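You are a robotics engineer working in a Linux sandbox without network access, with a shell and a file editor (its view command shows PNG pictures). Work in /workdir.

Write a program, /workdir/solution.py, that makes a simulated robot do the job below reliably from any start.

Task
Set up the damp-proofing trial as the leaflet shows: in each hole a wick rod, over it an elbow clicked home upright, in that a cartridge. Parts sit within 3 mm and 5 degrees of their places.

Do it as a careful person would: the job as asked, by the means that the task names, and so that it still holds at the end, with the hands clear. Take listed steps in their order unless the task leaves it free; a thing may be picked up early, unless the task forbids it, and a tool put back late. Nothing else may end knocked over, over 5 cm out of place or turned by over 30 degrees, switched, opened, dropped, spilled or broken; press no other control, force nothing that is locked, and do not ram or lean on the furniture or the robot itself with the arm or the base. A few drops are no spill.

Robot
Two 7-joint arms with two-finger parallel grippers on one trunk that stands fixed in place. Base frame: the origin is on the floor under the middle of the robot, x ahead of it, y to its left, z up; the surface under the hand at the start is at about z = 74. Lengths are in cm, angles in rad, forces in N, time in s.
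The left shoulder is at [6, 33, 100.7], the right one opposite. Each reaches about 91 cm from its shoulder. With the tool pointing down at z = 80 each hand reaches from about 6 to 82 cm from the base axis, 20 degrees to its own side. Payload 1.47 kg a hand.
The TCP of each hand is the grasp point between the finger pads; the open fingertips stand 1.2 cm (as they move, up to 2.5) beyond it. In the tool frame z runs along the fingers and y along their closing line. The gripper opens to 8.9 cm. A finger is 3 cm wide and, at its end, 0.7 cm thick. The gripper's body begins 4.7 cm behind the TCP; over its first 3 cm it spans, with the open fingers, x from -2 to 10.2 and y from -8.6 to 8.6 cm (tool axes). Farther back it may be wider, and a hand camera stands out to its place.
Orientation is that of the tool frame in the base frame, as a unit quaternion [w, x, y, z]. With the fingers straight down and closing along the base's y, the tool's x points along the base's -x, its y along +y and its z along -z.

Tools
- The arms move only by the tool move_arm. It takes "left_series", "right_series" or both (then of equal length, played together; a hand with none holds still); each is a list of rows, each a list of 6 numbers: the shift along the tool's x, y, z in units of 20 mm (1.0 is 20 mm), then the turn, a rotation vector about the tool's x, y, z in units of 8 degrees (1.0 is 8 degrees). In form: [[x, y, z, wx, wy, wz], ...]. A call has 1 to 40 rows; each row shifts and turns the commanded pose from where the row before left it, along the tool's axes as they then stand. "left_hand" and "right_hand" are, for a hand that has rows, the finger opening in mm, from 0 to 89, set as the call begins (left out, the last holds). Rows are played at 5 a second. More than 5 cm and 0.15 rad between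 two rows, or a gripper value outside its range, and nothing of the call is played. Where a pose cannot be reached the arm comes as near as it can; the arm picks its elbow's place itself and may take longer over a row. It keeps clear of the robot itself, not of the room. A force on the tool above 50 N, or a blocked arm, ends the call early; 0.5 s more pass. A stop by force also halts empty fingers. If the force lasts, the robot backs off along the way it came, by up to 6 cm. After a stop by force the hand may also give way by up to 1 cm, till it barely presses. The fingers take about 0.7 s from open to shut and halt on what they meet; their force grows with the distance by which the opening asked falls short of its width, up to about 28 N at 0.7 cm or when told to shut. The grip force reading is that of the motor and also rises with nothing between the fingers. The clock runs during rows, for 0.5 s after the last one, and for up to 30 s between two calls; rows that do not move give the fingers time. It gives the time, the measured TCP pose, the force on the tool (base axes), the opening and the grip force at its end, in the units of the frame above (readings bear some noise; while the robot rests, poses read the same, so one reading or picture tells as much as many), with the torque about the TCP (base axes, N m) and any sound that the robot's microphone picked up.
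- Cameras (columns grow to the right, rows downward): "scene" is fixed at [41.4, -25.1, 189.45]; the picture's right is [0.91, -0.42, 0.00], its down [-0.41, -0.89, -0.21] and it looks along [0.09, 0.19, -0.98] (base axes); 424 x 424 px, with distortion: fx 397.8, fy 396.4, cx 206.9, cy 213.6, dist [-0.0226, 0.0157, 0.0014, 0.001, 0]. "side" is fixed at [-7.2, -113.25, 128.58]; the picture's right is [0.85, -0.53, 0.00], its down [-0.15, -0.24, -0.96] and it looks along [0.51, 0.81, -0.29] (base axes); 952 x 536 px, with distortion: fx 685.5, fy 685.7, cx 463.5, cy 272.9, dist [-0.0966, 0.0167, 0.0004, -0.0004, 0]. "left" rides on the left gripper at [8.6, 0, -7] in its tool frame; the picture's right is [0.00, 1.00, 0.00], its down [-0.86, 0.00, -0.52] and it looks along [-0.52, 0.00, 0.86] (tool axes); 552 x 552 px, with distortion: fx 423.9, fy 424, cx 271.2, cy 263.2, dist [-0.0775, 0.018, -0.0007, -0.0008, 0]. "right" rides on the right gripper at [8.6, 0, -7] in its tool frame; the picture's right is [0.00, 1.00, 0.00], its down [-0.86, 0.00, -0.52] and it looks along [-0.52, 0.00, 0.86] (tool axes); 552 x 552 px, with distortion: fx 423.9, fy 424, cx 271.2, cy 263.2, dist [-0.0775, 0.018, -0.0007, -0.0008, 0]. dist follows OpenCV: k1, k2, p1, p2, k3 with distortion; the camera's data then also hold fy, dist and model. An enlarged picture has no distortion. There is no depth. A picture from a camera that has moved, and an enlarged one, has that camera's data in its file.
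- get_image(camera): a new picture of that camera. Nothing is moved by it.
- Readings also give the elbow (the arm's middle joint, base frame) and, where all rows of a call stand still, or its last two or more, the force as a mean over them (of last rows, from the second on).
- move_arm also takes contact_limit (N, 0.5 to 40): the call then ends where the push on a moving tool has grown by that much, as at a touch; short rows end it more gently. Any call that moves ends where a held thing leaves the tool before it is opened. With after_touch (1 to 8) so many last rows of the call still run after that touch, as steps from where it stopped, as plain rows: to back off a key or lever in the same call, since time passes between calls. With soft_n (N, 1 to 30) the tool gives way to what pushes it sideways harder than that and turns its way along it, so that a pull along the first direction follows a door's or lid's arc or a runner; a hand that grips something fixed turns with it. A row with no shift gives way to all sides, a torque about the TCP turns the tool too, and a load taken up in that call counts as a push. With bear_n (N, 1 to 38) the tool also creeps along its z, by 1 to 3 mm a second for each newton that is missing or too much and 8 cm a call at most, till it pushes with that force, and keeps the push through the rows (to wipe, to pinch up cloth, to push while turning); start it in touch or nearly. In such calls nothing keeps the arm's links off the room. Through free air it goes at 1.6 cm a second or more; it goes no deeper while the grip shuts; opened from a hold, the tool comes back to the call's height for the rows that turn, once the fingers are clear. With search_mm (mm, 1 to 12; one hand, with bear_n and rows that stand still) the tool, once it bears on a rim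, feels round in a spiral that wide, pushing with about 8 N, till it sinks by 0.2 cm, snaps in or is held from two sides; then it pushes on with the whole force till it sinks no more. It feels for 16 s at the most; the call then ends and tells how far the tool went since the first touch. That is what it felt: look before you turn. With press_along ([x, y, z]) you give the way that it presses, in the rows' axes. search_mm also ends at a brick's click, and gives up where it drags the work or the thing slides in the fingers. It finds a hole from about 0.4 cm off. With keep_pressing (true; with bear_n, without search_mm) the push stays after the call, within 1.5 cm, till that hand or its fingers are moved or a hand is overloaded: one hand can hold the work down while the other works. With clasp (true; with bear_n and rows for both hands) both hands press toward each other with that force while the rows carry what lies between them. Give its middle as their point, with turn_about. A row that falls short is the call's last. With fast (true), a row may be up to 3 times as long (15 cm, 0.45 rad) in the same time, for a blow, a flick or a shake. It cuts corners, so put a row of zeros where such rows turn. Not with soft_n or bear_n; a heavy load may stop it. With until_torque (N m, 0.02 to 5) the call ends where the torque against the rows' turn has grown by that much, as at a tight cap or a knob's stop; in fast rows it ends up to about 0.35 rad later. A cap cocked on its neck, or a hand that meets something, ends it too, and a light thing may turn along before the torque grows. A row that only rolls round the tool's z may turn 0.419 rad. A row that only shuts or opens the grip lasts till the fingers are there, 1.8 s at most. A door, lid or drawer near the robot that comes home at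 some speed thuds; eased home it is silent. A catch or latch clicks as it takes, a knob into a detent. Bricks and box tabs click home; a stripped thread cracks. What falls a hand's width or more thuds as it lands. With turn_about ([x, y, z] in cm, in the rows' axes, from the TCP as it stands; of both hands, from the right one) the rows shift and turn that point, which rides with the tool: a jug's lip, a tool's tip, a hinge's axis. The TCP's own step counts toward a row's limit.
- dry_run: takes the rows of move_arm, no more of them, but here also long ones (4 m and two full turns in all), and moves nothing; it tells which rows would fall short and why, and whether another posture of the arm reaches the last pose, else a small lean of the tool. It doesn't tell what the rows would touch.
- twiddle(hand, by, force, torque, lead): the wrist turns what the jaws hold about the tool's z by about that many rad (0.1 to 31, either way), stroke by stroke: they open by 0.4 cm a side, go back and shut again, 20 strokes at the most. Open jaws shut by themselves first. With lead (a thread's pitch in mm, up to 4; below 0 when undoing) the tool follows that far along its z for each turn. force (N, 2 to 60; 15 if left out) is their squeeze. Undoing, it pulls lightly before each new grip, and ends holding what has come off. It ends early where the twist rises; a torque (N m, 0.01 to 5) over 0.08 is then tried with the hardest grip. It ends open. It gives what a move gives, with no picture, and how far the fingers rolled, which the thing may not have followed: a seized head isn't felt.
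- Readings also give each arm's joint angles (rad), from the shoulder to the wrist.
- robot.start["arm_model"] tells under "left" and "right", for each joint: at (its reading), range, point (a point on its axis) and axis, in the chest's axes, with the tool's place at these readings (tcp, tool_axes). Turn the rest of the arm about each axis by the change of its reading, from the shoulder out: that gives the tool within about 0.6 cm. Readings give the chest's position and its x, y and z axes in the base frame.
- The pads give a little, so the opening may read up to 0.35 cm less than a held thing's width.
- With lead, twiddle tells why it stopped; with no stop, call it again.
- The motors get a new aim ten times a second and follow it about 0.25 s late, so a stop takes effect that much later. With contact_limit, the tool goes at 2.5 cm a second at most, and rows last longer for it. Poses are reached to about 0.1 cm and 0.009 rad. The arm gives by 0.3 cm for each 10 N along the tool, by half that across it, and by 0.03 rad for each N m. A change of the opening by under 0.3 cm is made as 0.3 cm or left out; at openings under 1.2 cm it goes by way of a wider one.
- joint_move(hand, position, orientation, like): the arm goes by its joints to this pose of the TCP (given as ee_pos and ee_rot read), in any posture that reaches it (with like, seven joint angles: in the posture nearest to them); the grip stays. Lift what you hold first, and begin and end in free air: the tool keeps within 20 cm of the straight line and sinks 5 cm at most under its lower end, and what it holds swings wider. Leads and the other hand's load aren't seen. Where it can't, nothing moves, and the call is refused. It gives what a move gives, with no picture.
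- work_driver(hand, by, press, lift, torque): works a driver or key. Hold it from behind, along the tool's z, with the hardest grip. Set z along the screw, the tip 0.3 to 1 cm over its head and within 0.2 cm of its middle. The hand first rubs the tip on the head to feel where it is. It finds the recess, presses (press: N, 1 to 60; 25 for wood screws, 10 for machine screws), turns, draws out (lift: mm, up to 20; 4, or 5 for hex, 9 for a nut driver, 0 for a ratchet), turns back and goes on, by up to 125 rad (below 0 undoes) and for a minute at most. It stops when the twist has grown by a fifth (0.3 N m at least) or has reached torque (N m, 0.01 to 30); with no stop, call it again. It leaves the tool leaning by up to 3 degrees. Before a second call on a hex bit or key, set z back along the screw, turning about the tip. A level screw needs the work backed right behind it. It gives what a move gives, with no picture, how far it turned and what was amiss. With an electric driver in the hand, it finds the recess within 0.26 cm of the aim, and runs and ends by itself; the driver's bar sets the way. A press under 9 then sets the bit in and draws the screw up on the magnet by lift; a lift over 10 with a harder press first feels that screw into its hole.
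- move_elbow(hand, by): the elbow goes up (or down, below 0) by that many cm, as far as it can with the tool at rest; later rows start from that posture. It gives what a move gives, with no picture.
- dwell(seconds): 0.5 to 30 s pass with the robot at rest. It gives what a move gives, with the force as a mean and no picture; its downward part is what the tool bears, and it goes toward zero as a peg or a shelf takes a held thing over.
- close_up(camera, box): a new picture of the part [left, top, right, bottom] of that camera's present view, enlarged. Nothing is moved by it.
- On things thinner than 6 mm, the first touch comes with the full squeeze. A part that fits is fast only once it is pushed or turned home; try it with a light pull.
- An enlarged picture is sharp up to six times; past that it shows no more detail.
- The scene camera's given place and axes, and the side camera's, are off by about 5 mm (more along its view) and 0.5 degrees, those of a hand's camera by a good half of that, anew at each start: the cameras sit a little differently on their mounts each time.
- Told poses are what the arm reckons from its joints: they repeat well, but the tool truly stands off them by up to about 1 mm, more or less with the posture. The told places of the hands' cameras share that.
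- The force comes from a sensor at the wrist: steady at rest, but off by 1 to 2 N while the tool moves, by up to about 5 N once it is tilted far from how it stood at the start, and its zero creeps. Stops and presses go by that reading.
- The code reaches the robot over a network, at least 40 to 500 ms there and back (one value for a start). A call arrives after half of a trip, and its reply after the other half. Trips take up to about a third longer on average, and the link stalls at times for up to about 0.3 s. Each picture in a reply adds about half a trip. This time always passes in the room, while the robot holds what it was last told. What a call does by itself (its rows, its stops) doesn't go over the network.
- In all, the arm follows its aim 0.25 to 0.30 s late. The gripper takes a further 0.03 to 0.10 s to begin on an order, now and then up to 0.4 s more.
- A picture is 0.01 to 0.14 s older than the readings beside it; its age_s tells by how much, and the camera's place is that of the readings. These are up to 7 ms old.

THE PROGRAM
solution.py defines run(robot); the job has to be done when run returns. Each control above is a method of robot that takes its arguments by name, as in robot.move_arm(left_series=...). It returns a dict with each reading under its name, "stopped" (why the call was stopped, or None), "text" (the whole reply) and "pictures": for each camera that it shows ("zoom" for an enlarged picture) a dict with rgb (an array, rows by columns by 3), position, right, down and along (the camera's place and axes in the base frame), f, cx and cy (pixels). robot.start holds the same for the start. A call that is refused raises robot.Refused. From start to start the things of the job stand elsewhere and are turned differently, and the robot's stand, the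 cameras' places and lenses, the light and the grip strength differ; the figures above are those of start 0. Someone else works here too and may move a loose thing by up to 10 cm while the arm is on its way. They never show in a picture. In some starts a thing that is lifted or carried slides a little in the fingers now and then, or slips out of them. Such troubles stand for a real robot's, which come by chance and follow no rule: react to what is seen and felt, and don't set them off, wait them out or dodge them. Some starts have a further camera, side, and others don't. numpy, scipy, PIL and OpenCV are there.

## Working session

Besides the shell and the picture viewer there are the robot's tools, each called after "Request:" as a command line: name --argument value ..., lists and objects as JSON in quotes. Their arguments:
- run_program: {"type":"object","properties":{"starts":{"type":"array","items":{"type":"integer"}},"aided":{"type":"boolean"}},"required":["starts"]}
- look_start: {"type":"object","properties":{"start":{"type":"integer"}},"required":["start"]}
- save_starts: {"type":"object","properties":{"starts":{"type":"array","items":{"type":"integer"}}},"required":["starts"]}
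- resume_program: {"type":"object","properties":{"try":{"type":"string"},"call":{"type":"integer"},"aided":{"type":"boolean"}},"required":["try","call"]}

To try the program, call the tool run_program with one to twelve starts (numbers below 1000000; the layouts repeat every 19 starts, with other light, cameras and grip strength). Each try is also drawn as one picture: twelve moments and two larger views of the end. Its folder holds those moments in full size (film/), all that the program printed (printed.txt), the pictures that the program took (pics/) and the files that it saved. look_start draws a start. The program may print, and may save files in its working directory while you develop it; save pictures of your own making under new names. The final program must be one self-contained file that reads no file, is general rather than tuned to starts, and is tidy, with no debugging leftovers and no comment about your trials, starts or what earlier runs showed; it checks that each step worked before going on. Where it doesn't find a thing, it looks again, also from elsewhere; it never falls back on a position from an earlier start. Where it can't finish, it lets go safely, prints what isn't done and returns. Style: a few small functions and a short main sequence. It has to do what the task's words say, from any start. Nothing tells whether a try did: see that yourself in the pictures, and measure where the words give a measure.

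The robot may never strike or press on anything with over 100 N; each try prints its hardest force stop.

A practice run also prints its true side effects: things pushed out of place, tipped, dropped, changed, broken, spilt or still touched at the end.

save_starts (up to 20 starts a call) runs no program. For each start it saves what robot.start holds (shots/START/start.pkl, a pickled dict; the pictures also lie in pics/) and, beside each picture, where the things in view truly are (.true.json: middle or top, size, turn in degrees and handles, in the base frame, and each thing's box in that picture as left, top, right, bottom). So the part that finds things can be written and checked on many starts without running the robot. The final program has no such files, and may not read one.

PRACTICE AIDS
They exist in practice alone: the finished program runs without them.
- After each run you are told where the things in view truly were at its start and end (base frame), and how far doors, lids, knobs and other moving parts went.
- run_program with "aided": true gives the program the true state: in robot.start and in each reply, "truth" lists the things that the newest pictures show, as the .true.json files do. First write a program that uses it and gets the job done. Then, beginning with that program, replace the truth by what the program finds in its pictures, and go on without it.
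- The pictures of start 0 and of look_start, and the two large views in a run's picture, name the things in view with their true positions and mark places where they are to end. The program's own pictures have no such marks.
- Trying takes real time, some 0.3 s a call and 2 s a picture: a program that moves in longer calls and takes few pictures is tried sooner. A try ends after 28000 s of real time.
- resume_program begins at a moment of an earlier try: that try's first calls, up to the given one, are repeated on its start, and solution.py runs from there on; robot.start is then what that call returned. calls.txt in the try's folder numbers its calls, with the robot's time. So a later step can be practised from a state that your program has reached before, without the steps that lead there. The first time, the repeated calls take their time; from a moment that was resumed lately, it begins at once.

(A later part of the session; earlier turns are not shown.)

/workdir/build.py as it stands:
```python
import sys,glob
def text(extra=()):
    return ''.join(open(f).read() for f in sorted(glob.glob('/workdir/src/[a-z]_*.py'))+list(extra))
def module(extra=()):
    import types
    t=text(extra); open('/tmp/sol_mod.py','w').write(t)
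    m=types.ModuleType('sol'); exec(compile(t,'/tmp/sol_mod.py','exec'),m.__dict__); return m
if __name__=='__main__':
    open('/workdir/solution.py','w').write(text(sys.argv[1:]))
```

```bash
cd /workdir && cat src/i_job.py v/x_dev.py
```

```text
# ---------------------------------------------------------------- handling one part

IN_HAND = (0.4, 0.03, 0.4, 0.3, 4, 0.3)
IN_SEAT = (0.3, 0.3, 0.3, 3, 3, 3)
NUDGES = [(0, 0), (0, 0.25), (0, -0.25), (0.25, 0), (-0.25, 0), (0, 0.5), (0, -0.5)]


def check_pick(move):
    """Look at the thing to be taken; gives the hand's pose for that."""
    bench, thing = move.bench, move.thing
    bench.observe([move.arm.look()])
    grasp = thing.pose @ move.pick.turn @ move.grip.pose
    if thing not in bench.things or distance(grasp, move.pick.pose) > 1.5 or angle(grasp, move.pick.pose) > 10:
        raise Setback(f"the {move.kind.name} is not where it was")
    if bench.room(approach(grasp), hand_skin(round(move.pick.opening, 1)), [thing]) < 0.1:
        raise Setback(f"no room at the {move.kind.name}")
    return grasp


def take(move):
    """Close the fingers on the thing and lift it a little."""
    bench, arm = move.bench, move.arm
    fly(bench, arm, back_off(move.pick.pose, HOVER))
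    arm.jaws(move.pick.opening)
    travel(bench, arm, back_off(check_pick(move), HOVER))
    grasp = check_pick(move)
    try:
        arm.settle(back_off(grasp, HOVER - 1))
        insist(arm.go(grasp, 1.0, contact_limit=8))
        arm.jaws(0)
        insist(not move.in_hand() and f"the {move.kind.name} was not gripped well")
    except Setback:
        move.thing.setbacks += 1
        arm.jaws(move.pick.opening)
        arm.go(back_off(grasp, HOVER))
        raise


def carry(move):
    """Bring the held part to just before its goal."""
    bench, arm, ready, ignore = move.bench, move.arm, move.goal.ready(move.hand()), move.drop.ignore
    way = clear_way(bench, arm, ready, move.skin(), ignore)
    if way:
        return insist(arm.follow(way))
    fly(bench, arm, ready, move.skin(), ignore)
    travel(bench, arm, ready, move.skin(), ignore)


def gauge_grip(move):
    """See how the part sits in the fingers now."""
    view, tool = move.arm.look(), move.arm.pose
    view.blockers = fingers(move.arm.gap, PADS + LINKS[:2]), tool
    pose, share = fit([move.kind.shape], tool @ move.held, [(view, np.zeros_like(view.hidden))], IN_HAND, tool @ shift(z=1))
    if share > 0.4:
        move.held = inverse(tool) @ pose


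def press(arm, end, direction, unloaded, limit, beyond=0.0, bottoms=False):
    """Push toward a pose, yielding sideways, until it is passed, clicks or resists; gives the way left.

    What bottoms is home once it stands still near the pose under clearly more force than it took to slide.
    """
    arm.snapped, righted, sliding, before = False, 0.0, 0.0, np.inf
    for _ in range(40):
        force, pose, aim = arm.read("ft_force") - unloaded, arm.pose, arm.aim
        push, left = -force @ direction, (end - pose)[:3, 3] @ direction
        sliding, before = max(sliding, push) if before - left > 0.12 else sliding, left
        if arm.snapped or push > limit or left + beyond < 0.08 or bottoms and left < 0.35 and push > sliding + 4:
            break
        if angle(pose, end) > 0.5 and righted < 2.5:
            righted += 0.7 * angle(pose, end)
            aim = frame(aim[:3, 3], twist(np.r_[0, 0, 0, 0.7 * turn_between(pose, end)])[:3, :3] @ aim[:3, :3])
        step = np.clip(left - 0.1, 0.3 if beyond else 0.15, 0.5 if push < limit - 8 else 0.3)
        insist(arm.go(frame(step * direction + 0.03 * (force + push * direction)) @ aim, 0.25))
    arm.go(arm.pose)
    return left


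def approach_to_touch(arm, pose, force=8):
    insist(arm.go(pose, 0.4, contact_limit=force), touch_allowed=True)


def feed(move):
    """Bring the held part into its place, or as far as the fingers may go; tells whether it is surely home."""
    arm, goal, kind = move.arm, move.goal, move.kind
    across = np.array([move.bench.wall[:3, 1], np.cross(goal.direction, move.bench.wall[:3, 1])])
    for nudge in NUDGES:
        gauge_grip(move)
        hand = frame(nudge @ across) @ move.hand()
        arm.settle(goal.ready(hand))
        unloaded, end = arm.read("ft_force"), goal.deepest(hand)
        if goal.hole is None:
            approach_to_touch(arm, raised(hand, -0.5), 3)
            arm.go(arm.pose)
            return True
        approach_to_touch(arm, end)
        left = press(arm, end, goal.direction, unloaded, kind.force, 0.35 * (kind is not rod), kind is cartridge)
        if left < kind.slack:
            return kind is cartridge and abs(left) < 0.3 or arm.snapped
        insist(arm.slide(-goal.direction * ((arm.aim - goal.ready(hand))[:3, 3] @ goal.direction), 1.0))
    raise Setback(f"the {kind.name} does not go in")


def push_home(move):
    """Push a part that sits in its hole the rest of the way with the closed fingers, lifting its drooping end."""
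    arm, way, kind = move.arm, move.goal.direction, move.kind
    hand = move.target() @ kind.pusher.pose
    left = max(0.3, (move.hand() - arm.pose)[:3, 3] @ way)
    behind = raised(frame(-way * (left + 0.5)) @ hand, -min(left, 0.8) * (1 + way[2]))
    insist(arm.slide(-way * ((arm.aim - behind)[:3, 3] @ way)))
    arm.settle(behind)
    arm.jaws(0)
    unloaded = arm.read("ft_force")
    insist(arm.go(frame(-way * max(0.2, left - 1.6)) @ hand, 0.3, contact_limit=20), touch_allowed=True)
    left = press(arm, hand, way, unloaded, kind.force + 8, 0.5, kind is not elbow)
    insist(arm.slide(-1.5 * way))
    return arm.snapped or abs(left) < 0.3


def inspect(move):
    """Look at the part just put in its place."""
    bench, arm, thing = move.bench, move.arm, move.thing
    insist(arm.go(back_off(arm.aim, 4)))
    if move.kind is not cartridge:
        return move.target(), 0, 0
    view = arm.look()
    pose, match, shown = bench.examine(view, move.kind, move.target(), IN_SEAT, thing)
    return pose, match, shown


def deliver(move):
    arm, thing, goal = move.arm, move.thing, move.goal
    insist(arm.go(raised(arm.aim, LIFT), 0.6))
    carry(move)
    home = feed(move)
    arm.jaws(move.drop.opening)
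    thing.pose, thing.hole, thing.seen_from = goal.pose @ move.drop.turn, goal.hole, np.inf
    if not home:
        home = push_home(move)
    inspect(move)
    insist(not home and "not home")


def fill(bench, arms, kind, hole):
    """Get a part of a kind into a hole."""
    goal, arm = Goal(bench, kind, bench.wall @ HOLES[hole] @ kind.seat, hole), None
    for _ in range(12):
        favourite = next((arm for arm in arms if not arm.resting), None)
        move = next(filter(None, moves_toward(bench, arms, goal, favourite)), None)
        if move is None:
            take_stock(bench, arms, thorough=True)
            continue
        try:
            if move.goal is goal and move.arm.wall is None:
                gauge_wall(bench, arms, move.arm)
            make_room(bench, arms, move.arm)
            take(move)
            try:
                deliver(move)
            except Setback:
                if move.thing.hole is None and not move.in_hand():
                    bench.things.remove(move.thing)
                    move.thing.pose = move.arm.pose
                raise
            if move.goal is goal:
                return
        except Setback as setback:
            print("setback:", setback)
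            if move.thing.hole is not None or move.in_hand() and move.arm.read("finger_force") > 5:
                raise
            take_stock(bench, arms, move.thing.middle())
    raise Setback(f"no {kind.name} could be put into hole {hole + 1}")


def run(robot):
    arms = [Arm(robot, "left"), Arm(robot, "right")]
    try:
        bench = survey(arms)
        take_stock(bench, arms)
        for kind, hole in itertools.product(PARTS, reversed(range(len(HOLES)))):
            fill(bench, arms, kind, hole)
        make_room(bench, arms)
    except Setback as setback:
        print("Not done:", setback)


# ======== dev logging
import pickle, time, traceback
np.set_printoptions(precision=2, suppress=True, linewidth=250)
LOG = open("log.txt", "w"); SHOTS = []; G = {"n": 0, "pic": 0, "t0": time.time(), "time": 0, "bench": None, "truth": None}
def log(*a):
    print(*a, file=LOG, flush=True)
def ypr(P):
    return np.array([wrapped(heading(P[:3, 1]) - 90), -np.degrees(np.arcsin(np.clip(P[2, 0], -1, 1))), np.degrees(np.arcsin(P[2, 1]))]).round(1)
class Spy:
    def __init__(self, robot):
        self.r = robot; self.start = robot.start; self.Refused = robot.Refused
    def __getattr__(self, name):
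        def call(**k):
            G["n"] += 1
            try:
                r = getattr(self.r, name)(**k)
            except self.Refused as e:
                log(f"  #{G['n']} {name} REFUSED {e}"); raise
            if name == "get_image":
                G["truth"] = r.get("truth"); G["pic"] += 1; G["picture"] = r["pictures"][k["camera"]]
            elif name == "dry_run":
                if "would fall short" in r["text"]: log(f"  #{G['n']} dry", r["text"][:260].replace("\n", " | "))
            else:
                h = k.get("hand") or ("left" if "left_series" in k else "right")
                P = frame(r[h + "_ee_pos"], Rotation.from_quat(np.roll(r[h + "_ee_rot"], -1)).as_matrix())
                G["time"] = r["time"]
                extra = [l for l in r["text"].split("\n") if l.startswith("heard") or "reach" in l]
                log(f"  #{G['n']} t{r['time']:.0f} {h[0]} {'J' if name == 'joint_move' else len(k[h + '_series'])}", P[:3, 3], ypr(P), "F", np.round(r[h + "_ft_force"], 1),
                    "T", np.array(r[h + "_torque"]), "g", r[h + "_finger_gap"], "j3,7", np.array(r[h + "_joint angles"])[[2, 6]], (r["stopped"] or "")[-150:].replace("the commanded pose now lies on the row's line, as far along as the tool got", "")[-60 if "as much" in (r["stopped"] or "") else 0:], *extra)
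            return r
        return call
NAMES = {"wick rod": "wick rod", "elbow": "feed elbow", "cartridge": "fluid cartridge"}
def versus(kind, pose):
    c = place(pose, {"wick rod": (0, 0, 0), "elbow": (2.3, 0, 1.325), "cartridge": (0, 0, 7.25)}[kind.name])
    T = [t for t in G["truth"] or [] if t["name"] == NAMES[kind.name]]
    if not T: return f"est {c}"
    t = min(T, key=lambda t: np.linalg.norm(t["centre"] - c))
    ax = pose[:3, 2 if kind is cartridge else 0]
    return f"est-true {c - t['centre']} axis {ax} true {t['centre']} yaw {t['yaw']} tilt {t['tilt']} ft {t.get('foot_top_z')}"
def state():
    b = G["bench"]
    return b and dict(wall=b.wall, table=b.table, things=[(t.kind.name, t.pose, t.hole, t.seen_from) for t in b.things])
_look = Arm.look
def look(self):
    v = _look(self); p = dict(G["picture"]); p["rgb"] = cv2.imencode(".jpg", p["rgb"], [cv2.IMWRITE_JPEG_QUALITY, 97, cv2.IMWRITE_JPEG_SAMPLING_FACTOR, cv2.IMWRITE_JPEG_SAMPLING_FACTOR_444])[1]
    m = G.get("move")
    SHOTS.append(dict(n=G["n"], why=traceback.extract_stack()[-2].name, pic=p, arm=self.name, pose=self.pose, gap=self.gap, cast=self.cast, err=self.camera_error, wall=self.wall, truth=G["truth"], state=state(),
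                      move=m and dict(kind=m.kind.name, held=m.held, grip=m.grip.pose, target=m.target(), hole=m.goal.hole)))
    log(f"  #{G['n']} shot {len(SHOTS) - 1} {SHOTS[-1]['why']}")
    return v
Arm.look = look
def wrap(name, after=None, before=None):
    f = globals()[name]
    def g(*a, **k):
        s = before(*a, **k) if before else None
        try:
            r = f(*a, **k)
        except Setback as e:
            log(f"! {name}: {e}"); raise
        if after: after(r, s, *a, **k)
        return r
    globals()[name] = g
def _take(m):
    G["move"] = m
    log(f"== t{G['time']:.0f} real {time.time() - G['t0']:.0f} {m.arm.name} {m.kind.name} at", m.thing.middle(), "->", m.goal.hole if m.goal.hole is not None else m.goal.pose[:3, 3], "grip", m.kind.grips.index(m.grip), ypr(m.pick.pose), ypr(m.drop.pose), "open", m.pick.opening, m.drop.opening)
def _survey(r, s, arms):
    G["bench"] = r; log("survey wall", r.wall[:3, 3], heading(r.wall[:3, 0]), [(k.name, len(r.all(k))) for k in PARTS + (rest, rack)])
def _grip(r, s, m):
    D = m.held @ m.grip.pose
    log("> grip shift", place(m.held, m.kind.middle) - place(inverse(m.grip.pose), m.kind.middle), "turn", np.degrees(Rotation.from_matrix(D[:3, :3]).as_rotvec()), "same" if s is m.held else "", versus(m.kind, m.arm.pose @ m.held))
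wrap("survey", _survey); wrap("take", None, _take); wrap("deliver"); wrap("carry")
wrap("take_stock", lambda r, s, b, *a, **k: log("> stock", [(k.name, len(b.all(k))) for k in PARTS]))
wrap("check_pick", lambda r, s, m: log("> pick", versus(m.kind, m.thing.pose)))
wrap("gauge_grip", _grip, lambda m: m.held)
wrap("gauge_wall", lambda r, s, b, arms, a: log("> wall", a.name, a.wall[:3, 3], np.degrees(turn_between(frame(), a.wall)), a.wall is b.wall))
wrap("press", lambda r, s, a, *x: log("> press left", round(r, 2), "snap" if a.snapped else ""))
wrap("feed", lambda r, s, m: log("> feed", r)); wrap("push_home", lambda r, s, m: log("> push", r))
wrap("inspect", lambda r, s, m: r[1] and log("> inspect off", place(r[0], m.kind.middle) - place(m.target(), m.kind.middle), np.degrees(turn_between(m.target(), r[0])), "match %.2f shown %.2f" % r[1:3], versus(m.kind, r[0])))
_run = run
def run(robot):
    try:
        _run(Spy(robot))
    except Exception:
        log(traceback.format_exc()); raise
    finally:
        log(f"END t{G['time']:.0f} real {time.time() - G['t0']:.0f} cpu {time.process_time():.0f}"); pickle.dump(SHOTS, open("shots.pkl", "wb"))
```

```bash
cd /workdir && python3 build.py v/x_dev.py && python3 -c "import solution"; rm -f log.txt; ls runs | tail -3; cat seg.py shots.py; sed -n 1,200p runs/016/log.txt | grep -v "^  #" | head -30
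```

```text
014_start1
015_start0
016_start0
import sys,re,glob
def seg(run,t0,t1):
    f=glob.glob(f'/workdir/runs/{run}*/log.txt')[0]; on=False
    for l in open(f):
        m=re.search(r' t(\d+) ',l)
        if m: on=t0<=int(m.group(1))<=t1
        if on:
            l=re.sub(r' j3,7 \[.*?\]','',l.rstrip()); l=l.replace('nd): the force on the tool changed by as much as was asked;','TOUCH'); l=re.sub(r' +',' ',l).replace('[ ','[').replace(' ]',']')
            print(l[:230])
seg(sys.argv[1],int(sys.argv[2]),int(sys.argv[3]))
import pickle,glob,cv2,numpy as np,build,dbg,mont
S=build.module(); np.set_printoptions(precision=2,suppress=True,linewidth=220)
K={k.name:k for k in (S.rod,S.elbow,S.cartridge,S.rest,S.rack)}
def load(run):
    return pickle.load(open(glob.glob(f'/workdir/runs/{run}*/shots.pkl')[0],'rb'))
def view(e,links=2):
    p=dict(e['pic']); p['rgb']=cv2.imdecode(p['rgb'],1)
    v=S.View(p,S.camera_pose(p)@e['err'],e['cast']); v.hidden=v.cover(S.fingers(e['gap'],S.PADS+S.LINKS[:links]),e['pose'],3); return v
def bench(e):
    b=S.Bench(e['state']['wall'],e['state']['table'])
    for n,P,h,sf in e['state']['things']:
        t=S.Thing(K[n],P,sf); t.hole=h; b.things.append(t)
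    return bsed: can't read runs/016/log.txt: No such file or directory
```

Request:
run_program --starts '[1,2,3,4,5,6,7,8]' --aided true

```text
start 1: the program ran to its end; ended at 973 s after 565 calls; force stops 0; side effects: none; picture: runs/017_start1/film.png
truly, at the start (base frame, cm): wick rod middle [30.8, 29.1, 76.0], turned -74.0 degrees; fluid cartridge middle [27.3, -25.9, 81.2], turned 77.0 degrees; wick rod middle [32.1, 24.7, 76.0], turned -74.0 degrees; fluid cartridge middle [44.6, 1.1, 81.2], turned -161.0 degrees; wick rod middle [33.3, 20.5, 76.0], turned -74.0 degrees; fluid cartridge middle [44.8, -22.1, 81.6], turned -89.0 degrees; wick rod middle [34.5, 16.2, 76.0], turned -74.0 degrees; fluid cartridge middle [41.4, -30.4, 81.2], turned 124.0 degrees; wick rod middle [35.7, 11.9, 76.0], turned -74.0 degrees; fluid cartridge middle [44.8, -11.1, 81.2], turned -66.0 degrees; feed elbow middle [34.4, 58.0, 76.5], turned -63.0 degrees; feed elbow middle [30.9, 46.2, 76.5], turned -95.0 degrees; feed elbow middle [38.8, 36.8, 76.5], turned -105.0 degrees; feed elbow middle [44.8, 51.2, 76.5], turned -86.0 degrees; feed elbow middle [40.4, 45.6, 76.5], turned -97.0 degrees; wick rest middle [33.3, 20.5, 74.9], turned -74.0 degrees
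truly, at the end (base frame, cm): wick rod middle [53.8, -7.0, 80.9], turned -90.0 degrees; fluid cartridge middle [46.4, 33.0, 89.5], turned 152.0 degrees; wick rod middle [53.8, 3.0, 80.9], turned -90.0 degrees; fluid cartridge middle [46.3, -7.1, 89.5], turned -171.0 degrees; wick rod middle [53.8, 33.0, 80.9], turned -90.0 degrees; fluid cartridge middle [46.5, 22.8, 89.5], turned -43.0 degrees; wick rod middle [53.8, 23.0, 80.9], turned -90.0 degrees; fluid cartridge middle [46.4, 13.0, 89.5], turned 169.0 degrees; wick rod middle [53.8, 13.0, 80.9], turned -90.0 degrees; fluid cartridge middle [46.3, 3.1, 89.5], turned -51.0 degrees; feed elbow middle [48.5, -7.0, 82.3], turned -90.0 degrees; feed elbow middle [48.5, 33.0, 82.3], turned -90.0 degrees; feed elbow middle [48.5, 23.0, 82.3], turned -90.0 degrees; feed elbow middle [48.5, 13.0, 82.3], turned -90.0 degrees; feed elbow middle [48.5, 3.0, 82.3], turned -90.0 degrees
setback: stopped in row 7 (right hand): the held thing left the tool; the commanded pose is now the measured one

start 2: the program ran to its end; ended at 230 s after 123 calls; force stops 0; side effects: none; picture: runs/017_start2/film.png
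truly, at the start (base frame, cm): wick rod middle [39.4, 14.7, 76.0], turned -101.0 degrees; fluid cartridge middle [43.2, -14.8, 81.2], turned 63.0 degrees; wick rod middle [38.5, 10.3, 76.0], turned -101.0 degrees; fluid cartridge middle [35.2, -17.4, 81.2], turned -39.0 degrees; wick rod middle [37.7, 6.0, 76.0], turned -101.0 degrees; fluid cartridge middle [68.4, -9.2, 81.2], turned -88.0 degrees; wick rod middle [36.8, 1.6, 76.0], turned -101.0 degrees; fluid cartridge middle [45.1, -8.3, 76.1], turned 91.0 degrees; wick rod middle [35.9, -2.8, 76.0], turned -101.0 degrees; fluid cartridge middle [46.3, -41.0, 81.2], turned -60.0 degrees; feed elbow middle [45.1, 49.6, 76.5], turned -111.0 degrees; feed elbow middle [37.8, 37.7, 76.5], turned -74.0 degrees; feed elbow middle [41.2, 25.9, 76.5], turned -99.0 degrees; feed elbow middle [58.8, 41.0, 76.5], turned -73.0 degrees; feed elbow middle [49.4, 32.0, 76.5], turned -102.0 degrees; wick rest middle [37.7, 5.9, 74.9], turned -101.0 degrees
truly, at the end (base frame, cm): wick rod middle [39.4, 14.7, 76.0], turned -101.0 degrees; fluid cartridge middle [73.7, -31.4, 81.2], turned 33.0 degrees; wick rod middle [38.5, 10.3, 76.0], turned -101.0 degrees; fluid cartridge middle [57.7, -45.3, 81.2], turned -85.0 degrees; wick rod middle [37.7, 6.0, 76.0], turned -101.0 degrees; fluid cartridge middle [68.4, -9.2, 81.2], turned -88.0 degrees; wick rod middle [36.8, 1.6, 76.0], turned -101.0 degrees; fluid cartridge middle [71.5, -43.1, 81.2], turned -110.0 degrees; wick rod middle [54.7, 23.0, 80.7], turned -91.0 degrees; fluid cartridge middle [46.3, -41.0, 81.2], turned -60.0 degrees; feed elbow middle [45.1, 49.6, 76.5], turned -111.0 degrees; feed elbow middle [37.8, 37.7, 76.5], turned -74.0 degrees; feed elbow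 middle [41.2, 25.9, 76.5], turned -99.0 degrees; feed elbow middle [58.8, 41.0, 76.5], turned -73.0 degrees; feed elbow middle [49.4, 32.0, 76.5], turned -102.0 degrees; wick rest middle [37.7, 5.9, 74.9], turned -101.0 degrees
setback: not home
Not done: not home

start 3: the program ran to its end; ended at 206 s after 119 calls; force stops 0; side effects: none; picture: runs/017_start3/film.png
truly, at the start (base frame, cm): wick rod middle [45.6, 12.4, 76.0], turned -92.0 degrees; fluid cartridge middle [55.8, 6.8, 81.2], turned 33.0 degrees; wick rod middle [45.4, 7.9, 76.0], turned -92.0 degrees; fluid cartridge middle [46.2, -14.4, 81.2], turned 8.0 degrees; wick rod middle [45.2, 3.5, 76.0], turned -92.0 degrees; fluid cartridge middle [53.5, -11.4, 81.2], turned -6.0 degrees; wick rod middle [45.1, -1.0, 76.0], turned -92.0 degrees; fluid cartridge middle [44.6, -31.9, 81.2], turned 90.0 degrees; wick rod middle [44.9, -5.5, 76.0], turned -92.0 degrees; fluid cartridge middle [65.7, -17.4, 81.2], turned 33.0 degrees; feed elbow middle [50.8, 58.6, 76.5], turned -60.0 degrees; feed elbow middle [40.5, 49.4, 76.5], turned -116.0 degrees; feed elbow middle [40.8, 36.3, 76.5], turned -103.0 degrees; feed elbow middle [64.6, 54.5, 76.5], turned -77.0 degrees; feed elbow middle [60.1, 44.4, 76.5], turned -76.0 degrees; cartridge block middle [54.0, -23.0, 75.4], turned -90.0 degrees
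truly, at the end (base frame, cm): wick rod middle [45.6, 12.4, 76.0], turned -92.0 degrees; fluid cartridge middle [79.3, -20.8, 81.3], turned 3.0 degrees; wick rod middle [60.3, 33.0, 80.8], turned -89.0 degrees; fluid cartridge middle [55.2, -34.9, 81.2], turned -22.0 degrees; wick rod middle [45.3, 3.5, 76.0], turned -92.0 degrees; fluid cartridge middle [67.1, -34.9, 81.2], turned -36.0 degrees; wick rod middle [45.1, -1.0, 76.0], turned -92.0 degrees; fluid cartridge middle [44.6, -31.9, 81.2], turned 90.0 degrees; wick rod middle [44.9, -5.5, 76.0], turned -92.0 degrees; fluid cartridge middle [65.7, -17.4, 81.2], turned 33.0 degrees; feed elbow middle [50.8, 58.6, 76.5], turned -60.0 degrees; feed elbow middle [40.5, 49.4, 76.5], turned -116.0 degrees; feed elbow middle [40.8, 36.3, 76.5], turned -103.0 degrees; feed elbow middle [64.6, 54.5, 76.5], turned -77.0 degrees; feed elbow middle [60.1, 44.4, 76.5], turned -76.0 degrees; wick rest middle [45.2, 3.4, 74.9], turned -92.0 degrees
setback: not home
Not done: not home

start 4: the program ran to its end; ended at 206 s after 118 calls; force stops 0; side effects: none; picture: runs/017_start4/film.png
truly, at the start (base frame, cm): wick rod middle [46.4, 22.3, 76.0], turned -88.0 degrees; fluid cartridge middle [76.2, -36.7, 81.2], turned -133.0 degrees; wick rod middle [46.5, 17.8, 76.0], turned -88.0 degrees; fluid cartridge middle [56.3, -38.9, 81.2], turned -24.0 degrees; wick rod middle [46.7, 13.5, 76.0], turned -88.0 degrees; fluid cartridge middle [60.3, 1.0, 81.2], turned 35.0 degrees; wick rod middle [46.8, 9.0, 76.0], turned -88.0 degrees; fluid cartridge middle [51.6, -13.1, 81.2], turned 24.0 degrees; wick rod middle [47.0, 4.5, 76.0], turned -88.0 degrees; fluid cartridge middle [60.0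, -12.2, 81.2], turned 69.0 degrees; feed elbow middle [46.0, 49.3, 76.5], turned -61.0 degrees; feed elbow middle [58.1, 29.1, 76.5], turned -53.0 degrees; feed elbow middle [48.0, 38.0, 76.5], turned -83.0 degrees; feed elbow middle [63.4, 49.4, 76.5], turned -61.0 degrees; feed elbow middle [63.5, 41.5, 76.5], turned -98.0 degrees
truly, at the end (base frame, cm): wick rod middle [46.4, 22.6, 76.0], turned -88.0 degrees; fluid cartridge middle [76.2, -36.7, 81.2], turned -133.0 degrees; wick rod middle [46.5, 18.1, 76.0], turned -88.0 degrees; fluid cartridge middle [56.3, -38.9, 81.2], turned -24.0 degrees; wick rod middle [46.7, 13.6, 76.0], turned -88.0 degrees; fluid cartridge middle [79.6, 42.1, 81.2], turned 66.0 degrees; wick rod middle [46.8, 9.1, 76.0], turned -88.0 degrees; fluid cartridge middle [66.1, -44.0, 81.2], turned -9.0 degrees; wick rod middle [64.4, 27.9, 80.7], turned -90.0 degrees; fluid cartridge middle [84.1, -25.9, 81.2], turned 54.0 degrees; feed elbow middle [46.0, 49.3, 76.5], turned -61.0 degrees; feed elbow middle [58.5, 29.2, 76.5], turned -53.0 degrees; feed elbow middle [48.0, 38.0, 76.5], turned -83.0 degrees; feed elbow middle [63.4, 49.4, 76.5], turned -61.0 degrees; feed elbow middle [63.5, 41.5, 76.5], turned -98.0 degrees; wick rest middle [46.7, 13.5, 74.9], turned -88.0 degrees
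setback: stopped in row 4 (left hand): the held thing left the tool; the commanded pose is now the measured one
Not done: stopped in row 4 (left hand): the held thing left the tool; the commanded pose is now the measured one

start 5: the program ran to its end; ended at 190 s after 104 calls; force stops 0; side effects: none; picture: runs/017_start5/film.png
truly, at the start (base frame, cm): wick rod middle [42.4, 27.0, 76.0], turned -100.0 degrees; fluid cartridge middle [39.0, -10.1, 81.2], turned 49.0 degrees; wick rod middle [41.6, 22.6, 76.0], turned -100.0 degrees; fluid cartridge middle [63.9, -36.7, 81.2], turned -156.0 degrees; wick rod middle [40.9, 18.3, 76.0], turned -100.0 degrees; fluid cartridge middle [67.2, -21.9, 81.2], turned 86.0 degrees; wick rod middle [40.1, 13.9, 76.0], turned -100.0 degrees; fluid cartridge middle [47.3, -42.7, 81.2], turned -12.0 degrees; wick rod middle [39.3, 9.4, 76.0], turned -100.0 degrees; fluid cartridge middle [48.7, -2.6, 81.2], turned -80.0 degrees; feed elbow middle [47.5, 52.8, 76.5], turned -95.0 degrees; feed elbow middle [37.3, 42.0, 76.5], turned -90.0 degrees; feed elbow middle [38.4, 36.6, 76.5], turned -101.0 degrees; feed elbow middle [58.6, 42.3, 76.5], turned -117.0 degrees; feed elbow middle [49.3, 37.3, 76.5], turned -105.0 degrees; wick rest middle [40.9, 18.2, 74.9], turned -100.0 degrees
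truly, at the end (base frame, cm): wick rod middle [42.4, 27.0, 76.0], turned -100.0 degrees; fluid cartridge middle [36.4, -40.1, 81.2], turned 4.0 degrees; wick rod middle [41.6, 22.6, 76.0], turned -100.0 degrees; fluid cartridge middle [63.9, -36.7, 81.2], turned -156.0 degrees; wick rod middle [40.9, 18.3, 76.0], turned -100.0 degrees; fluid cartridge middle [67.2, -21.9, 81.2], turned 86.0 degrees; wick rod middle [40.1, 13.9, 76.0], turned -100.0 degrees; fluid cartridge middle [47.3, -42.7, 81.2], turned -12.0 degrees; wick rod middle [56.1, 28.0, 80.8], turned -90.0 degrees; fluid cartridge middle [74.1, -29.9, 81.2], turned -110.0 degrees; feed elbow middle [47.5, 52.8, 76.5], turned -95.0 degrees; feed elbow middle [37.3, 42.0, 76.5], turned -90.0 degrees; feed elbow middle [38.4, 36.6, 76.5], turned -101.0 degrees; feed elbow middle [58.6, 42.3, 76.5], turned -117.0 degrees; feed elbow middle [49.3, 37.3, 76.5], turned -105.0 degrees; wick rest middle [40.9, 18.2, 74.9], turned -100.0 degrees
setback: not home
Not done: not home

start 6: the program ran to its end; ended at 879 s after 546 calls; force stops 0; side effects: none; picture: runs/017_start6/film.png
truly, at the start (base frame, cm): wick rod middle [39.9, 21.8, 76.0], turned -122.0 degrees; fluid cartridge middle [26.2, -35.0, 81.2], turned -172.0 degrees; wick rod middle [37.6, 18.0, 76.0], turned -122.0 degrees; fluid cartridge middle [66.9, -20.2, 81.2], turned 36.0 degrees; wick rod middle [35.3, 14.3, 76.0], turned -122.0 degrees; fluid cartridge middle [68.5, -34.8, 81.2], turned 27.0 degrees; wick rod middle [32.9, 10.5, 76.0], turned -122.0 degrees; fluid cartridge middle [55.2, -26.9, 81.2], turned 23.0 degrees; wick rod middle [30.5, 6.7, 76.0], turned -122.0 degrees; fluid cartridge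 middle [42.3, -18.1, 81.2], turned 153.0 degrees; feed elbow middle [43.9, 45.8, 76.5], turned -82.0 degrees; feed elbow middle [30.0, 36.4, 76.5], turned -93.0 degrees; feed elbow middle [29.8, 30.2, 76.5], turned -80.0 degrees; feed elbow middle [51.5, 40.3, 76.5], turned -96.0 degrees; feed elbow middle [40.7, 35.0, 76.5], turned -102.0 degrees; wick rest middle [35.2, 14.2, 74.9], turned -122.0 degrees
truly, at the end (base frame, cm): wick rod middle [53.8, -17.0, 80.9], turned -90.0 degrees; fluid cartridge middle [46.3, 3.0, 89.5], turned -127.0 degrees; wick rod middle [53.8, 23.0, 80.9], turned 90.0 degrees; fluid cartridge middle [46.4, 23.1, 89.5], turned 81.0 degrees; wick rod middle [53.8, 13.0, 80.9], turned -90.0 degrees; fluid cartridge middle [46.4, -17.0, 89.5], turned 57.0 degrees; wick rod middle [53.8, 3.0, 80.9], turned -90.0 degrees; fluid cartridge middle [46.3, 13.0, 89.4], turned 68.0 degrees; wick rod middle [53.8, -7.0, 80.9], turned -90.0 degrees; fluid cartridge middle [46.3, -7.0, 89.4], turned 168.0 degrees; feed elbow middle [48.5, 3.0, 82.3], turned -90.0 degrees; feed elbow middle [48.5, -17.0, 82.3], turned -90.0 degrees; feed elbow middle [48.5, -7.0, 82.3], turned -90.0 degrees; feed elbow middle [48.5, 13.0, 82.3], turned -90.0 degrees; feed elbow middle [48.5, 23.0, 82.3], turned -90.0 degrees; cartridge block middle [44.3, -33.8, 75.4], turned -90.0 degrees

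start 7: the program ran to its end; ended at 200 s after 97 calls; force stops 0; side effects: none; picture: runs/017_start7/film.png
truly, at the start (base frame, cm): wick rod middle [35.8, 13.7, 76.0], turned -72.0 degrees; fluid cartridge middle [29.0, -31.3, 81.2], turned 14.0 degrees; wick rod middle [37.2, 9.4, 76.0], turned -72.0 degrees; fluid cartridge middle [66.4, -5.4, 81.2], turned -33.0 degrees; wick rod middle [38.6, 5.3, 76.0], turned -72.0 degrees; fluid cartridge middle [32.1, -16.7, 81.2], turned -84.0 degrees; wick rod middle [39.9, 1.0, 76.0], turned -72.0 degrees; fluid cartridge middle [78.7, -28.2, 81.2], turned 1.0 degrees; wick rod middle [41.3, -3.3, 76.0], turned -72.0 degrees; fluid cartridge middle [39.6, -19.7, 81.2], turned -178.0 degrees; feed elbow middle [30.5, 44.6, 76.5], turned -116.0 degrees; feed elbow middle [42.5, 27.5, 76.5], turned -87.0 degrees; feed elbow middle [32.2, 35.4, 76.5], turned -113.0 degrees; feed elbow middle [55.8, 35.7, 76.5], turned -94.0 degrees; feed elbow middle [46.6, 36.3, 76.5], turned -83.0 degrees; wick rest middle [38.6, 5.2, 74.9], turned -72.0 degrees
truly, at the end (base frame, cm): wick rod middle [50.2, 23.0, 80.8], turned -90.0 degrees; fluid cartridge middle [29.0, -31.3, 81.2], turned 14.0 degrees; wick rod middle [37.2, 9.4, 76.0], turned -72.0 degrees; fluid cartridge middle [66.4, -5.4, 81.2], turned -33.0 degrees; wick rod middle [38.6, 5.3, 76.0], turned -72.0 degrees; fluid cartridge middle [49.0, -48.7, 81.2], turned -129.0 degrees; wick rod middle [39.9, 1.0, 76.0], turned -72.0 degrees; fluid cartridge middle [78.7, -28.2, 81.2], turned 1.0 degrees; wick rod middle [41.3, -3.3, 76.0], turned -72.0 degrees; fluid cartridge middle [38.9, -46.9, 81.2], turned 137.0 degrees; feed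 elbow middle [30.5, 44.6, 76.5], turned -116.0 degrees; feed elbow middle [42.5, 27.5, 76.5], turned -87.0 degrees; feed elbow middle [32.2, 35.4, 76.5], turned -113.0 degrees; feed elbow middle [55.8, 35.7, 76.5], turned -94.0 degrees; feed elbow middle [46.6, 36.3, 76.5], turned -83.0 degrees; wick rest middle [38.6, 5.2, 74.9], turned -72.0 degrees
setback: not home
Not done: not home

start 8: the program ran to its end; ended at 143 s after 71 calls; force stops 0; side effects: none; picture: runs/017_start8/film.png
truly, at the start (base frame, cm): wick rod middle [35.9, 6.6, 76.0], turned -82.0 degrees; fluid cartridge middle [65.8, -49.3, 81.2], turned -50.0 degrees; wick rod middle [36.5, 2.2, 76.0], turned -82.0 degrees; fluid cartridge middle [72.6, -30.4, 81.2], turned 55.0 degrees; wick rod middle [37.1, -2.2, 76.0], turned -82.0 degrees; fluid cartridge middle [48.7, -7.2, 81.2], turned -47.0 degrees; wick rod middle [37.8, -6.6, 76.0], turned -82.0 degrees; fluid cartridge middle [46.8, -50.3, 81.2], turned -140.0 degrees; wick rod middle [38.5, -11.1, 76.0], turned -82.0 degrees; fluid cartridge middle [35.3, -47.7, 81.2], turned -11.0 degrees; feed elbow middle [46.1, 40.0, 76.5], turned -63.0 degrees; feed elbow middle [35.6, 30.4, 76.5], turned -104.0 degrees; feed elbow middle [39.9, 17.4, 76.5], turned -114.0 degrees; feed elbow middle [50.0, 33.0, 76.5], turned -89.0 degrees; feed elbow middle [49.2, 19.1, 76.5], turned -79.0 degrees; wick rest middle [37.2, -2.2, 74.9], turned -82.0 degrees
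truly, at the end (base frame, cm): wick rod middle [54.5, 18.0, 80.7], turned -89.0 degrees; fluid cartridge middle [65.8, -49.3, 81.2], turned -50.0 degrees; wick rod middle [36.5, 2.0, 76.0], turned -82.0 degrees; fluid cartridge middle [72.6, -30.4, 81.2], turned 55.0 degrees; wick rod middle [37.2, -2.4, 76.0], turned -82.0 degrees; fluid cartridge middle [67.7, 31.9, 81.2], turned -2.0 degrees; wick rod middle [37.8, -6.9, 76.0], turned -82.0 degrees; fluid cartridge middle [46.8, -50.3, 81.2], turned -140.0 degrees; wick rod middle [38.5, -11.3, 76.0], turned -82.0 degrees; fluid cartridge middle [35.3, -47.7, 81.2], turned -11.0 degrees; feed elbow middle [46.1, 40.0, 76.5], turned -63.0 degrees; feed elbow middle [35.6, 30.4, 76.5], turned -104.0 degrees; feed elbow middle [39.9, 17.4, 76.5], turned -114.0 degrees; feed elbow middle [50.0, 33.0, 76.5], turned -89.0 degrees; feed elbow middle [49.2, 18.5, 76.5], turned -78.0 degrees; wick rest middle [37.2, -2.4, 74.9], turned -82.0 degrees
setback: stopped in row 3 (left hand): the held thing left the tool; the commanded pose is now the measured one
Not done: stopped in row 3 (left hand): the held thing left the tool; the commanded pose is now the measured one
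```

```bash
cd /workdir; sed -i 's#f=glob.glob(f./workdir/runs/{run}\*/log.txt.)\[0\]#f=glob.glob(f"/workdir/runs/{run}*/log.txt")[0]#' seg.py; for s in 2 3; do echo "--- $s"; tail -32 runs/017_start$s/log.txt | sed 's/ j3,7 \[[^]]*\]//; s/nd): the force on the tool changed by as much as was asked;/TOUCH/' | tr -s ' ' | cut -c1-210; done
```

```text
--- 2
 #99 shot 16 check_pick
> pick est-true [-0.07 -0.09 -0. ] axis [-0.98 0.2 -0. ] true [35.9, -2.8, 76.0] yaw -101.0 tilt 90 ft [75.3, 76.7]
 #101 t196 l 10 [34.6 -2.68 84.54] [-11.7 4.1 0.1] F [ 0.1 -0.6 0.4] T [0.09 0.02 0.01] g 3.19 
 #102 shot 17 check_pick
> pick est-true [ 0.1 -0.11 -0. ] axis [-0.98 0.2 -0. ] true [35.9, -2.8, 76.0] yaw -101.0 tilt 90 ft [75.3, 76.7]
 #103 t198 l 2 [34.81 -2.6 83.5 ] [-11.6 4.1 0.1] F [-0.1 -0.1 0. ] T [0.02 0. 0. ] g 3.16 
 #104 t201 l 6 [35.22 -2.71 77.5 ] [-11.7 4.1 0.1] F [ 0. -0.2 0.3] T [0.03 0.02 0. ] g 3.16 
 #105 t202 l 3 [35.24 -2.72 77.52] [-11.6 4.1 0.1] F [ 0. -0.2 0.3] T [0.01 0.01 0.01] g 1.16 
 #106 t204 l 5 [35.24 -2.78 80.02] [-11.7 4.1 0.1] F [ 0.2 -0.1 0.1] T [0.02 0.05 0. ] g 1.16 
 #108 t210 l 26 [48.57 23.07 82.41] [0. 4. 0.] F [-0.2 0.2 0. ] T [-0.03 -0.02 0.01] g 1.16 
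 #109 shot 18 gauge_grip
> grip shift [-0.16 -0.02 0.08] turn [0.02 1.68 0.05] est-true [ 0.28 -0.05 -0.08] axis [ 1. -0. -0.03] true [49.2, 23.1, 80.9] yaw -90.0 tilt 90 ft [80.2, 81.6]
 #110 t212 l 1 [48.29 22.92 82.46] [-0. 5.6 -0.1] F [0.2 0.2 0.5] T [-0.03 0.06 0. ] g 1.16 
 #111 t215 l 14 [53.67 23.01 82.43] [-0. 5.5 -0.1] F [-0.1 -0.3 -0.2] T [0.04 0.01 0. ] g 1.16 
 #112 t216 l 1 [53.66 23.01 82.43] [-0. 5.5 -0.1] F [ 0.2 -0.2 0.1] T [ 0.03 0.04 -0.01] g 1.16 
> press left -0.04 
> feed False
 #113 t217 l 3 [53.66 23.02 82.43] [-0. 5.5 -0.1] F [ 0.1 -0.3 0.2] T [0.05 0.03 0. ] g 3.16 
 #114 t219 l 4 [46.75 23.01 82.37] [-0. 5.6 -0.1] F [ 0.3 0.1 -0.1] T [ 0. 0.06 -0.01] g 3.16 
 #115 t220 l 1 [46.77 22.92 81.48] [-0.1 4.2 0.1] F [ 0.6 -0.2 0.4] T [0.04 0.1 0.01] g 3.16 
 #116 t221 l 3 [46.79 22.93 81.48] [-0.1 4. 0. ] F [0.2 0.2 0.4] T [-0.02 0.04 -0.01] g 0.0 
 #117 t223 l 8 [47.12 22.91 81.67] [-0.3 3.6 0. ] F [-0.2 -0.4 -0.1] T [0.06 0. 0. ] g 0.0 TOUCH 
 #118 t225 l 3 [47.43 22.93 81.55] [ 0.1 4. -0.1] F [-6.6 0.8 2.8] T [0.02 0.05 0.01] g 0.0 
 #119 t226 l 3 [47.47 22.93 81.56] [ 0.1 3.6 -0. ] F [-14.5 0.3 6.4] T [0.07 0.12 0.01] g 0.0 
 #120 t227 l 2 [47.52 22.95 81.58] [-0.1 3.2 0.1] F [-18.8 -1.1 4.9] T [ 0.04 0.18 -0.02] g 0.0 
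 #121 t228 l 1 [47.5 22.96 81.57] [-0.1 3.1 0.1] F [-2.7 -0.4 1.4] T [-0.01 0. -0.01] g 0.0 
> press left 4.02 
 #122 t229 l 1 [46.08 22.92 81.52] [-0.1 3.3 0.1] F [-0.2 0.2 0.1] T [-0.02 -0.01 -0.01] g 0.0 
> push False
 #123 t230 l 3 [45.81 23.01 85.49] [-0.1 3.2 0.1] F [ 0.2 -0.2 -0.1] T [0.04 0.05 0. ] g 0.0 
! deliver: not home
END t230 real 255 cpu 29
--- 3
> pick est-true [ 0. -0.07 -0. ] axis [ 1. -0.03 0. ] true [45.4, 7.9, 76.0] yaw -92.0 tilt 90 ft [75.3, 76.7]
 #96 t172 l 10 [44.21 7.89 84.43] [-2.1 4.1 0.1] F [-0.1 -0.1 0. ] T [ 0. -0.02 0. ] g 3.2 
 #97 shot 16 check_pick
> pick est-true [ 0.16 -0.06 0. ] axis [ 1. -0.03 -0. ] true [45.4, 7.9, 76.0] yaw -92.0 tilt 90 ft [75.3, 76.7]
 #98 t174 l 2 [44.41 7.91 83.47] [-2.1 4.1 0.1] F [ 0. -0.3 -0.1] T [0.04 0.01 0.02] g 3.2 
 #99 t177 l 7 [44.8 7.92 77.46] [-2.1 4.1 0.1] F [ 0. -0.5 0. ] T [0.06 0.01 0.01] g 3.2 
 #100 t178 l 3 [44.79 7.89 77.56] [-2.1 4.1 0.1] F [ 0. -0.4 0.1] T [0.05 0.01 0.01] g 1.16 
 #101 t180 l 5 [44.77 7.83 80.07] [-2.1 4.1 0.1] F [ 0. -0.5 -0.2] T [0.07 0.01 0.01] g 1.16 
 #103 t186 l 25 [53.55 32.9 82.52] [0. 4. 0.1] F [ 0.1 -0.7 0. ] T [0.09 0.03 0.01] g 1.16 
 #104 shot 17 gauge_grip
> grip shift [0.15 0.05 0.02] turn [-0.06 0.66 -0.05] est-true [-0.04 0.06 -0.03] axis [ 1. 0. -0.01] true [54.2, 32.9, 81.0] yaw -90.0 tilt 90 ft [80.3, 81.7]
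 #105 t187 l 1 [53.64 32.9 82.48] [ 0.1 4.6 -0.1] F [ 0.2 -0.5 -0.2] T [0.08 0.04 0.02] g 1.16 
 #106 t190 l 13 [58.64 32.92 82.5 ] [ 0.1 4.6 -0.1] F [-0.1 -0.4 -0.3] T [ 0.05 -0.02 0.01] g 1.16 
 #107 t191 l 1 [58.67 32.9 82.48] [ 0.2 4.6 -0.1] F [-0.7 0.6 -0.2] T [0.09 0. 0.06] g 1.16 
> press left -0.07 
> feed False
 #108 t193 l 3 [58.67 32.9 82.48] [ 0.2 4.6 -0.1] F [-0.1 -0.2 -0.4] T [ 0.04 -0.01 0.02] g 3.17 
 #109 t194 l 4 [51.53 32.89 82.51] [ 0.2 4.7 -0. ] F [ 0. -0.4 -0.1] T [0.07 0.01 0.01] g 3.17 
 #110 t195 l 1 [51.54 32.88 81.57] [0.1 3.9 0.1] F [ 0. -0.4 0.1] T [0.06 0. 0.02] g 3.17 
 #111 t196 l 1 [51.49 33.05 81.59] [ 0.2 4.2 -0.2] F [ 0.1 -0.3 0. ] T [0.04 0.03 0.01] g 3.17 
 #112 t197 l 3 [51.47 33.04 81.6 ] [ 0.2 4.2 -0.2] F [-0.1 -0.3 -0.2] T [0.04 0. 0.01] g 0.0 
 #113 t199 l 8 [52.23 33.06 81.92] [ 0.1 3.2 -0.1] F [-0.1 -0.2 -0.4] T [ 0.03 -0.01 0.02] g 0.0 TOUCH 
 #114 t201 l 3 [52.42 32.98 81.87] [ 0.1 4.2 -0.1] F [-6.8 -0.6 2.3] T [0.03 0.1 0.02] g 0.0 
 #115 t202 l 3 [52.47 32.97 81.89] [ 0.1 3.7 -0.1] F [-16.5 -0.1 6.7] T [0.04 0.18 0.03] g 0.0 
 #116 t203 l 2 [52.53 32.96 81.89] [ 0.1 3.2 -0.1] F [-21.2 1. 5.3] T [0.06 0.28 0.05] g 0.0 
 #117 t204 l 1 [52.54 32.91 81.93] [ 0.1 3.3 -0.2] F [ 0.2 -0.7 0.2] T [0.1 0.04 0.02] g 0.0 
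> press left 4.0 
 #118 t205 l 1 [51.02 33.04 81.93] [ 0.2 3.4 -0.1] F [-0.1 -0.3 -0.3] T [ 0.04 -0.01 0.01] g 0.0 
> push False
 #119 t206 l 3 [50.74 33. 85.85] [ 0.2 3.3 -0.2] F [ 0.4 -0.8 -0.1] T [0.12 0.05 0.02] g 0.0 
! deliver: not home
END t206 real 218 cpu 21
```

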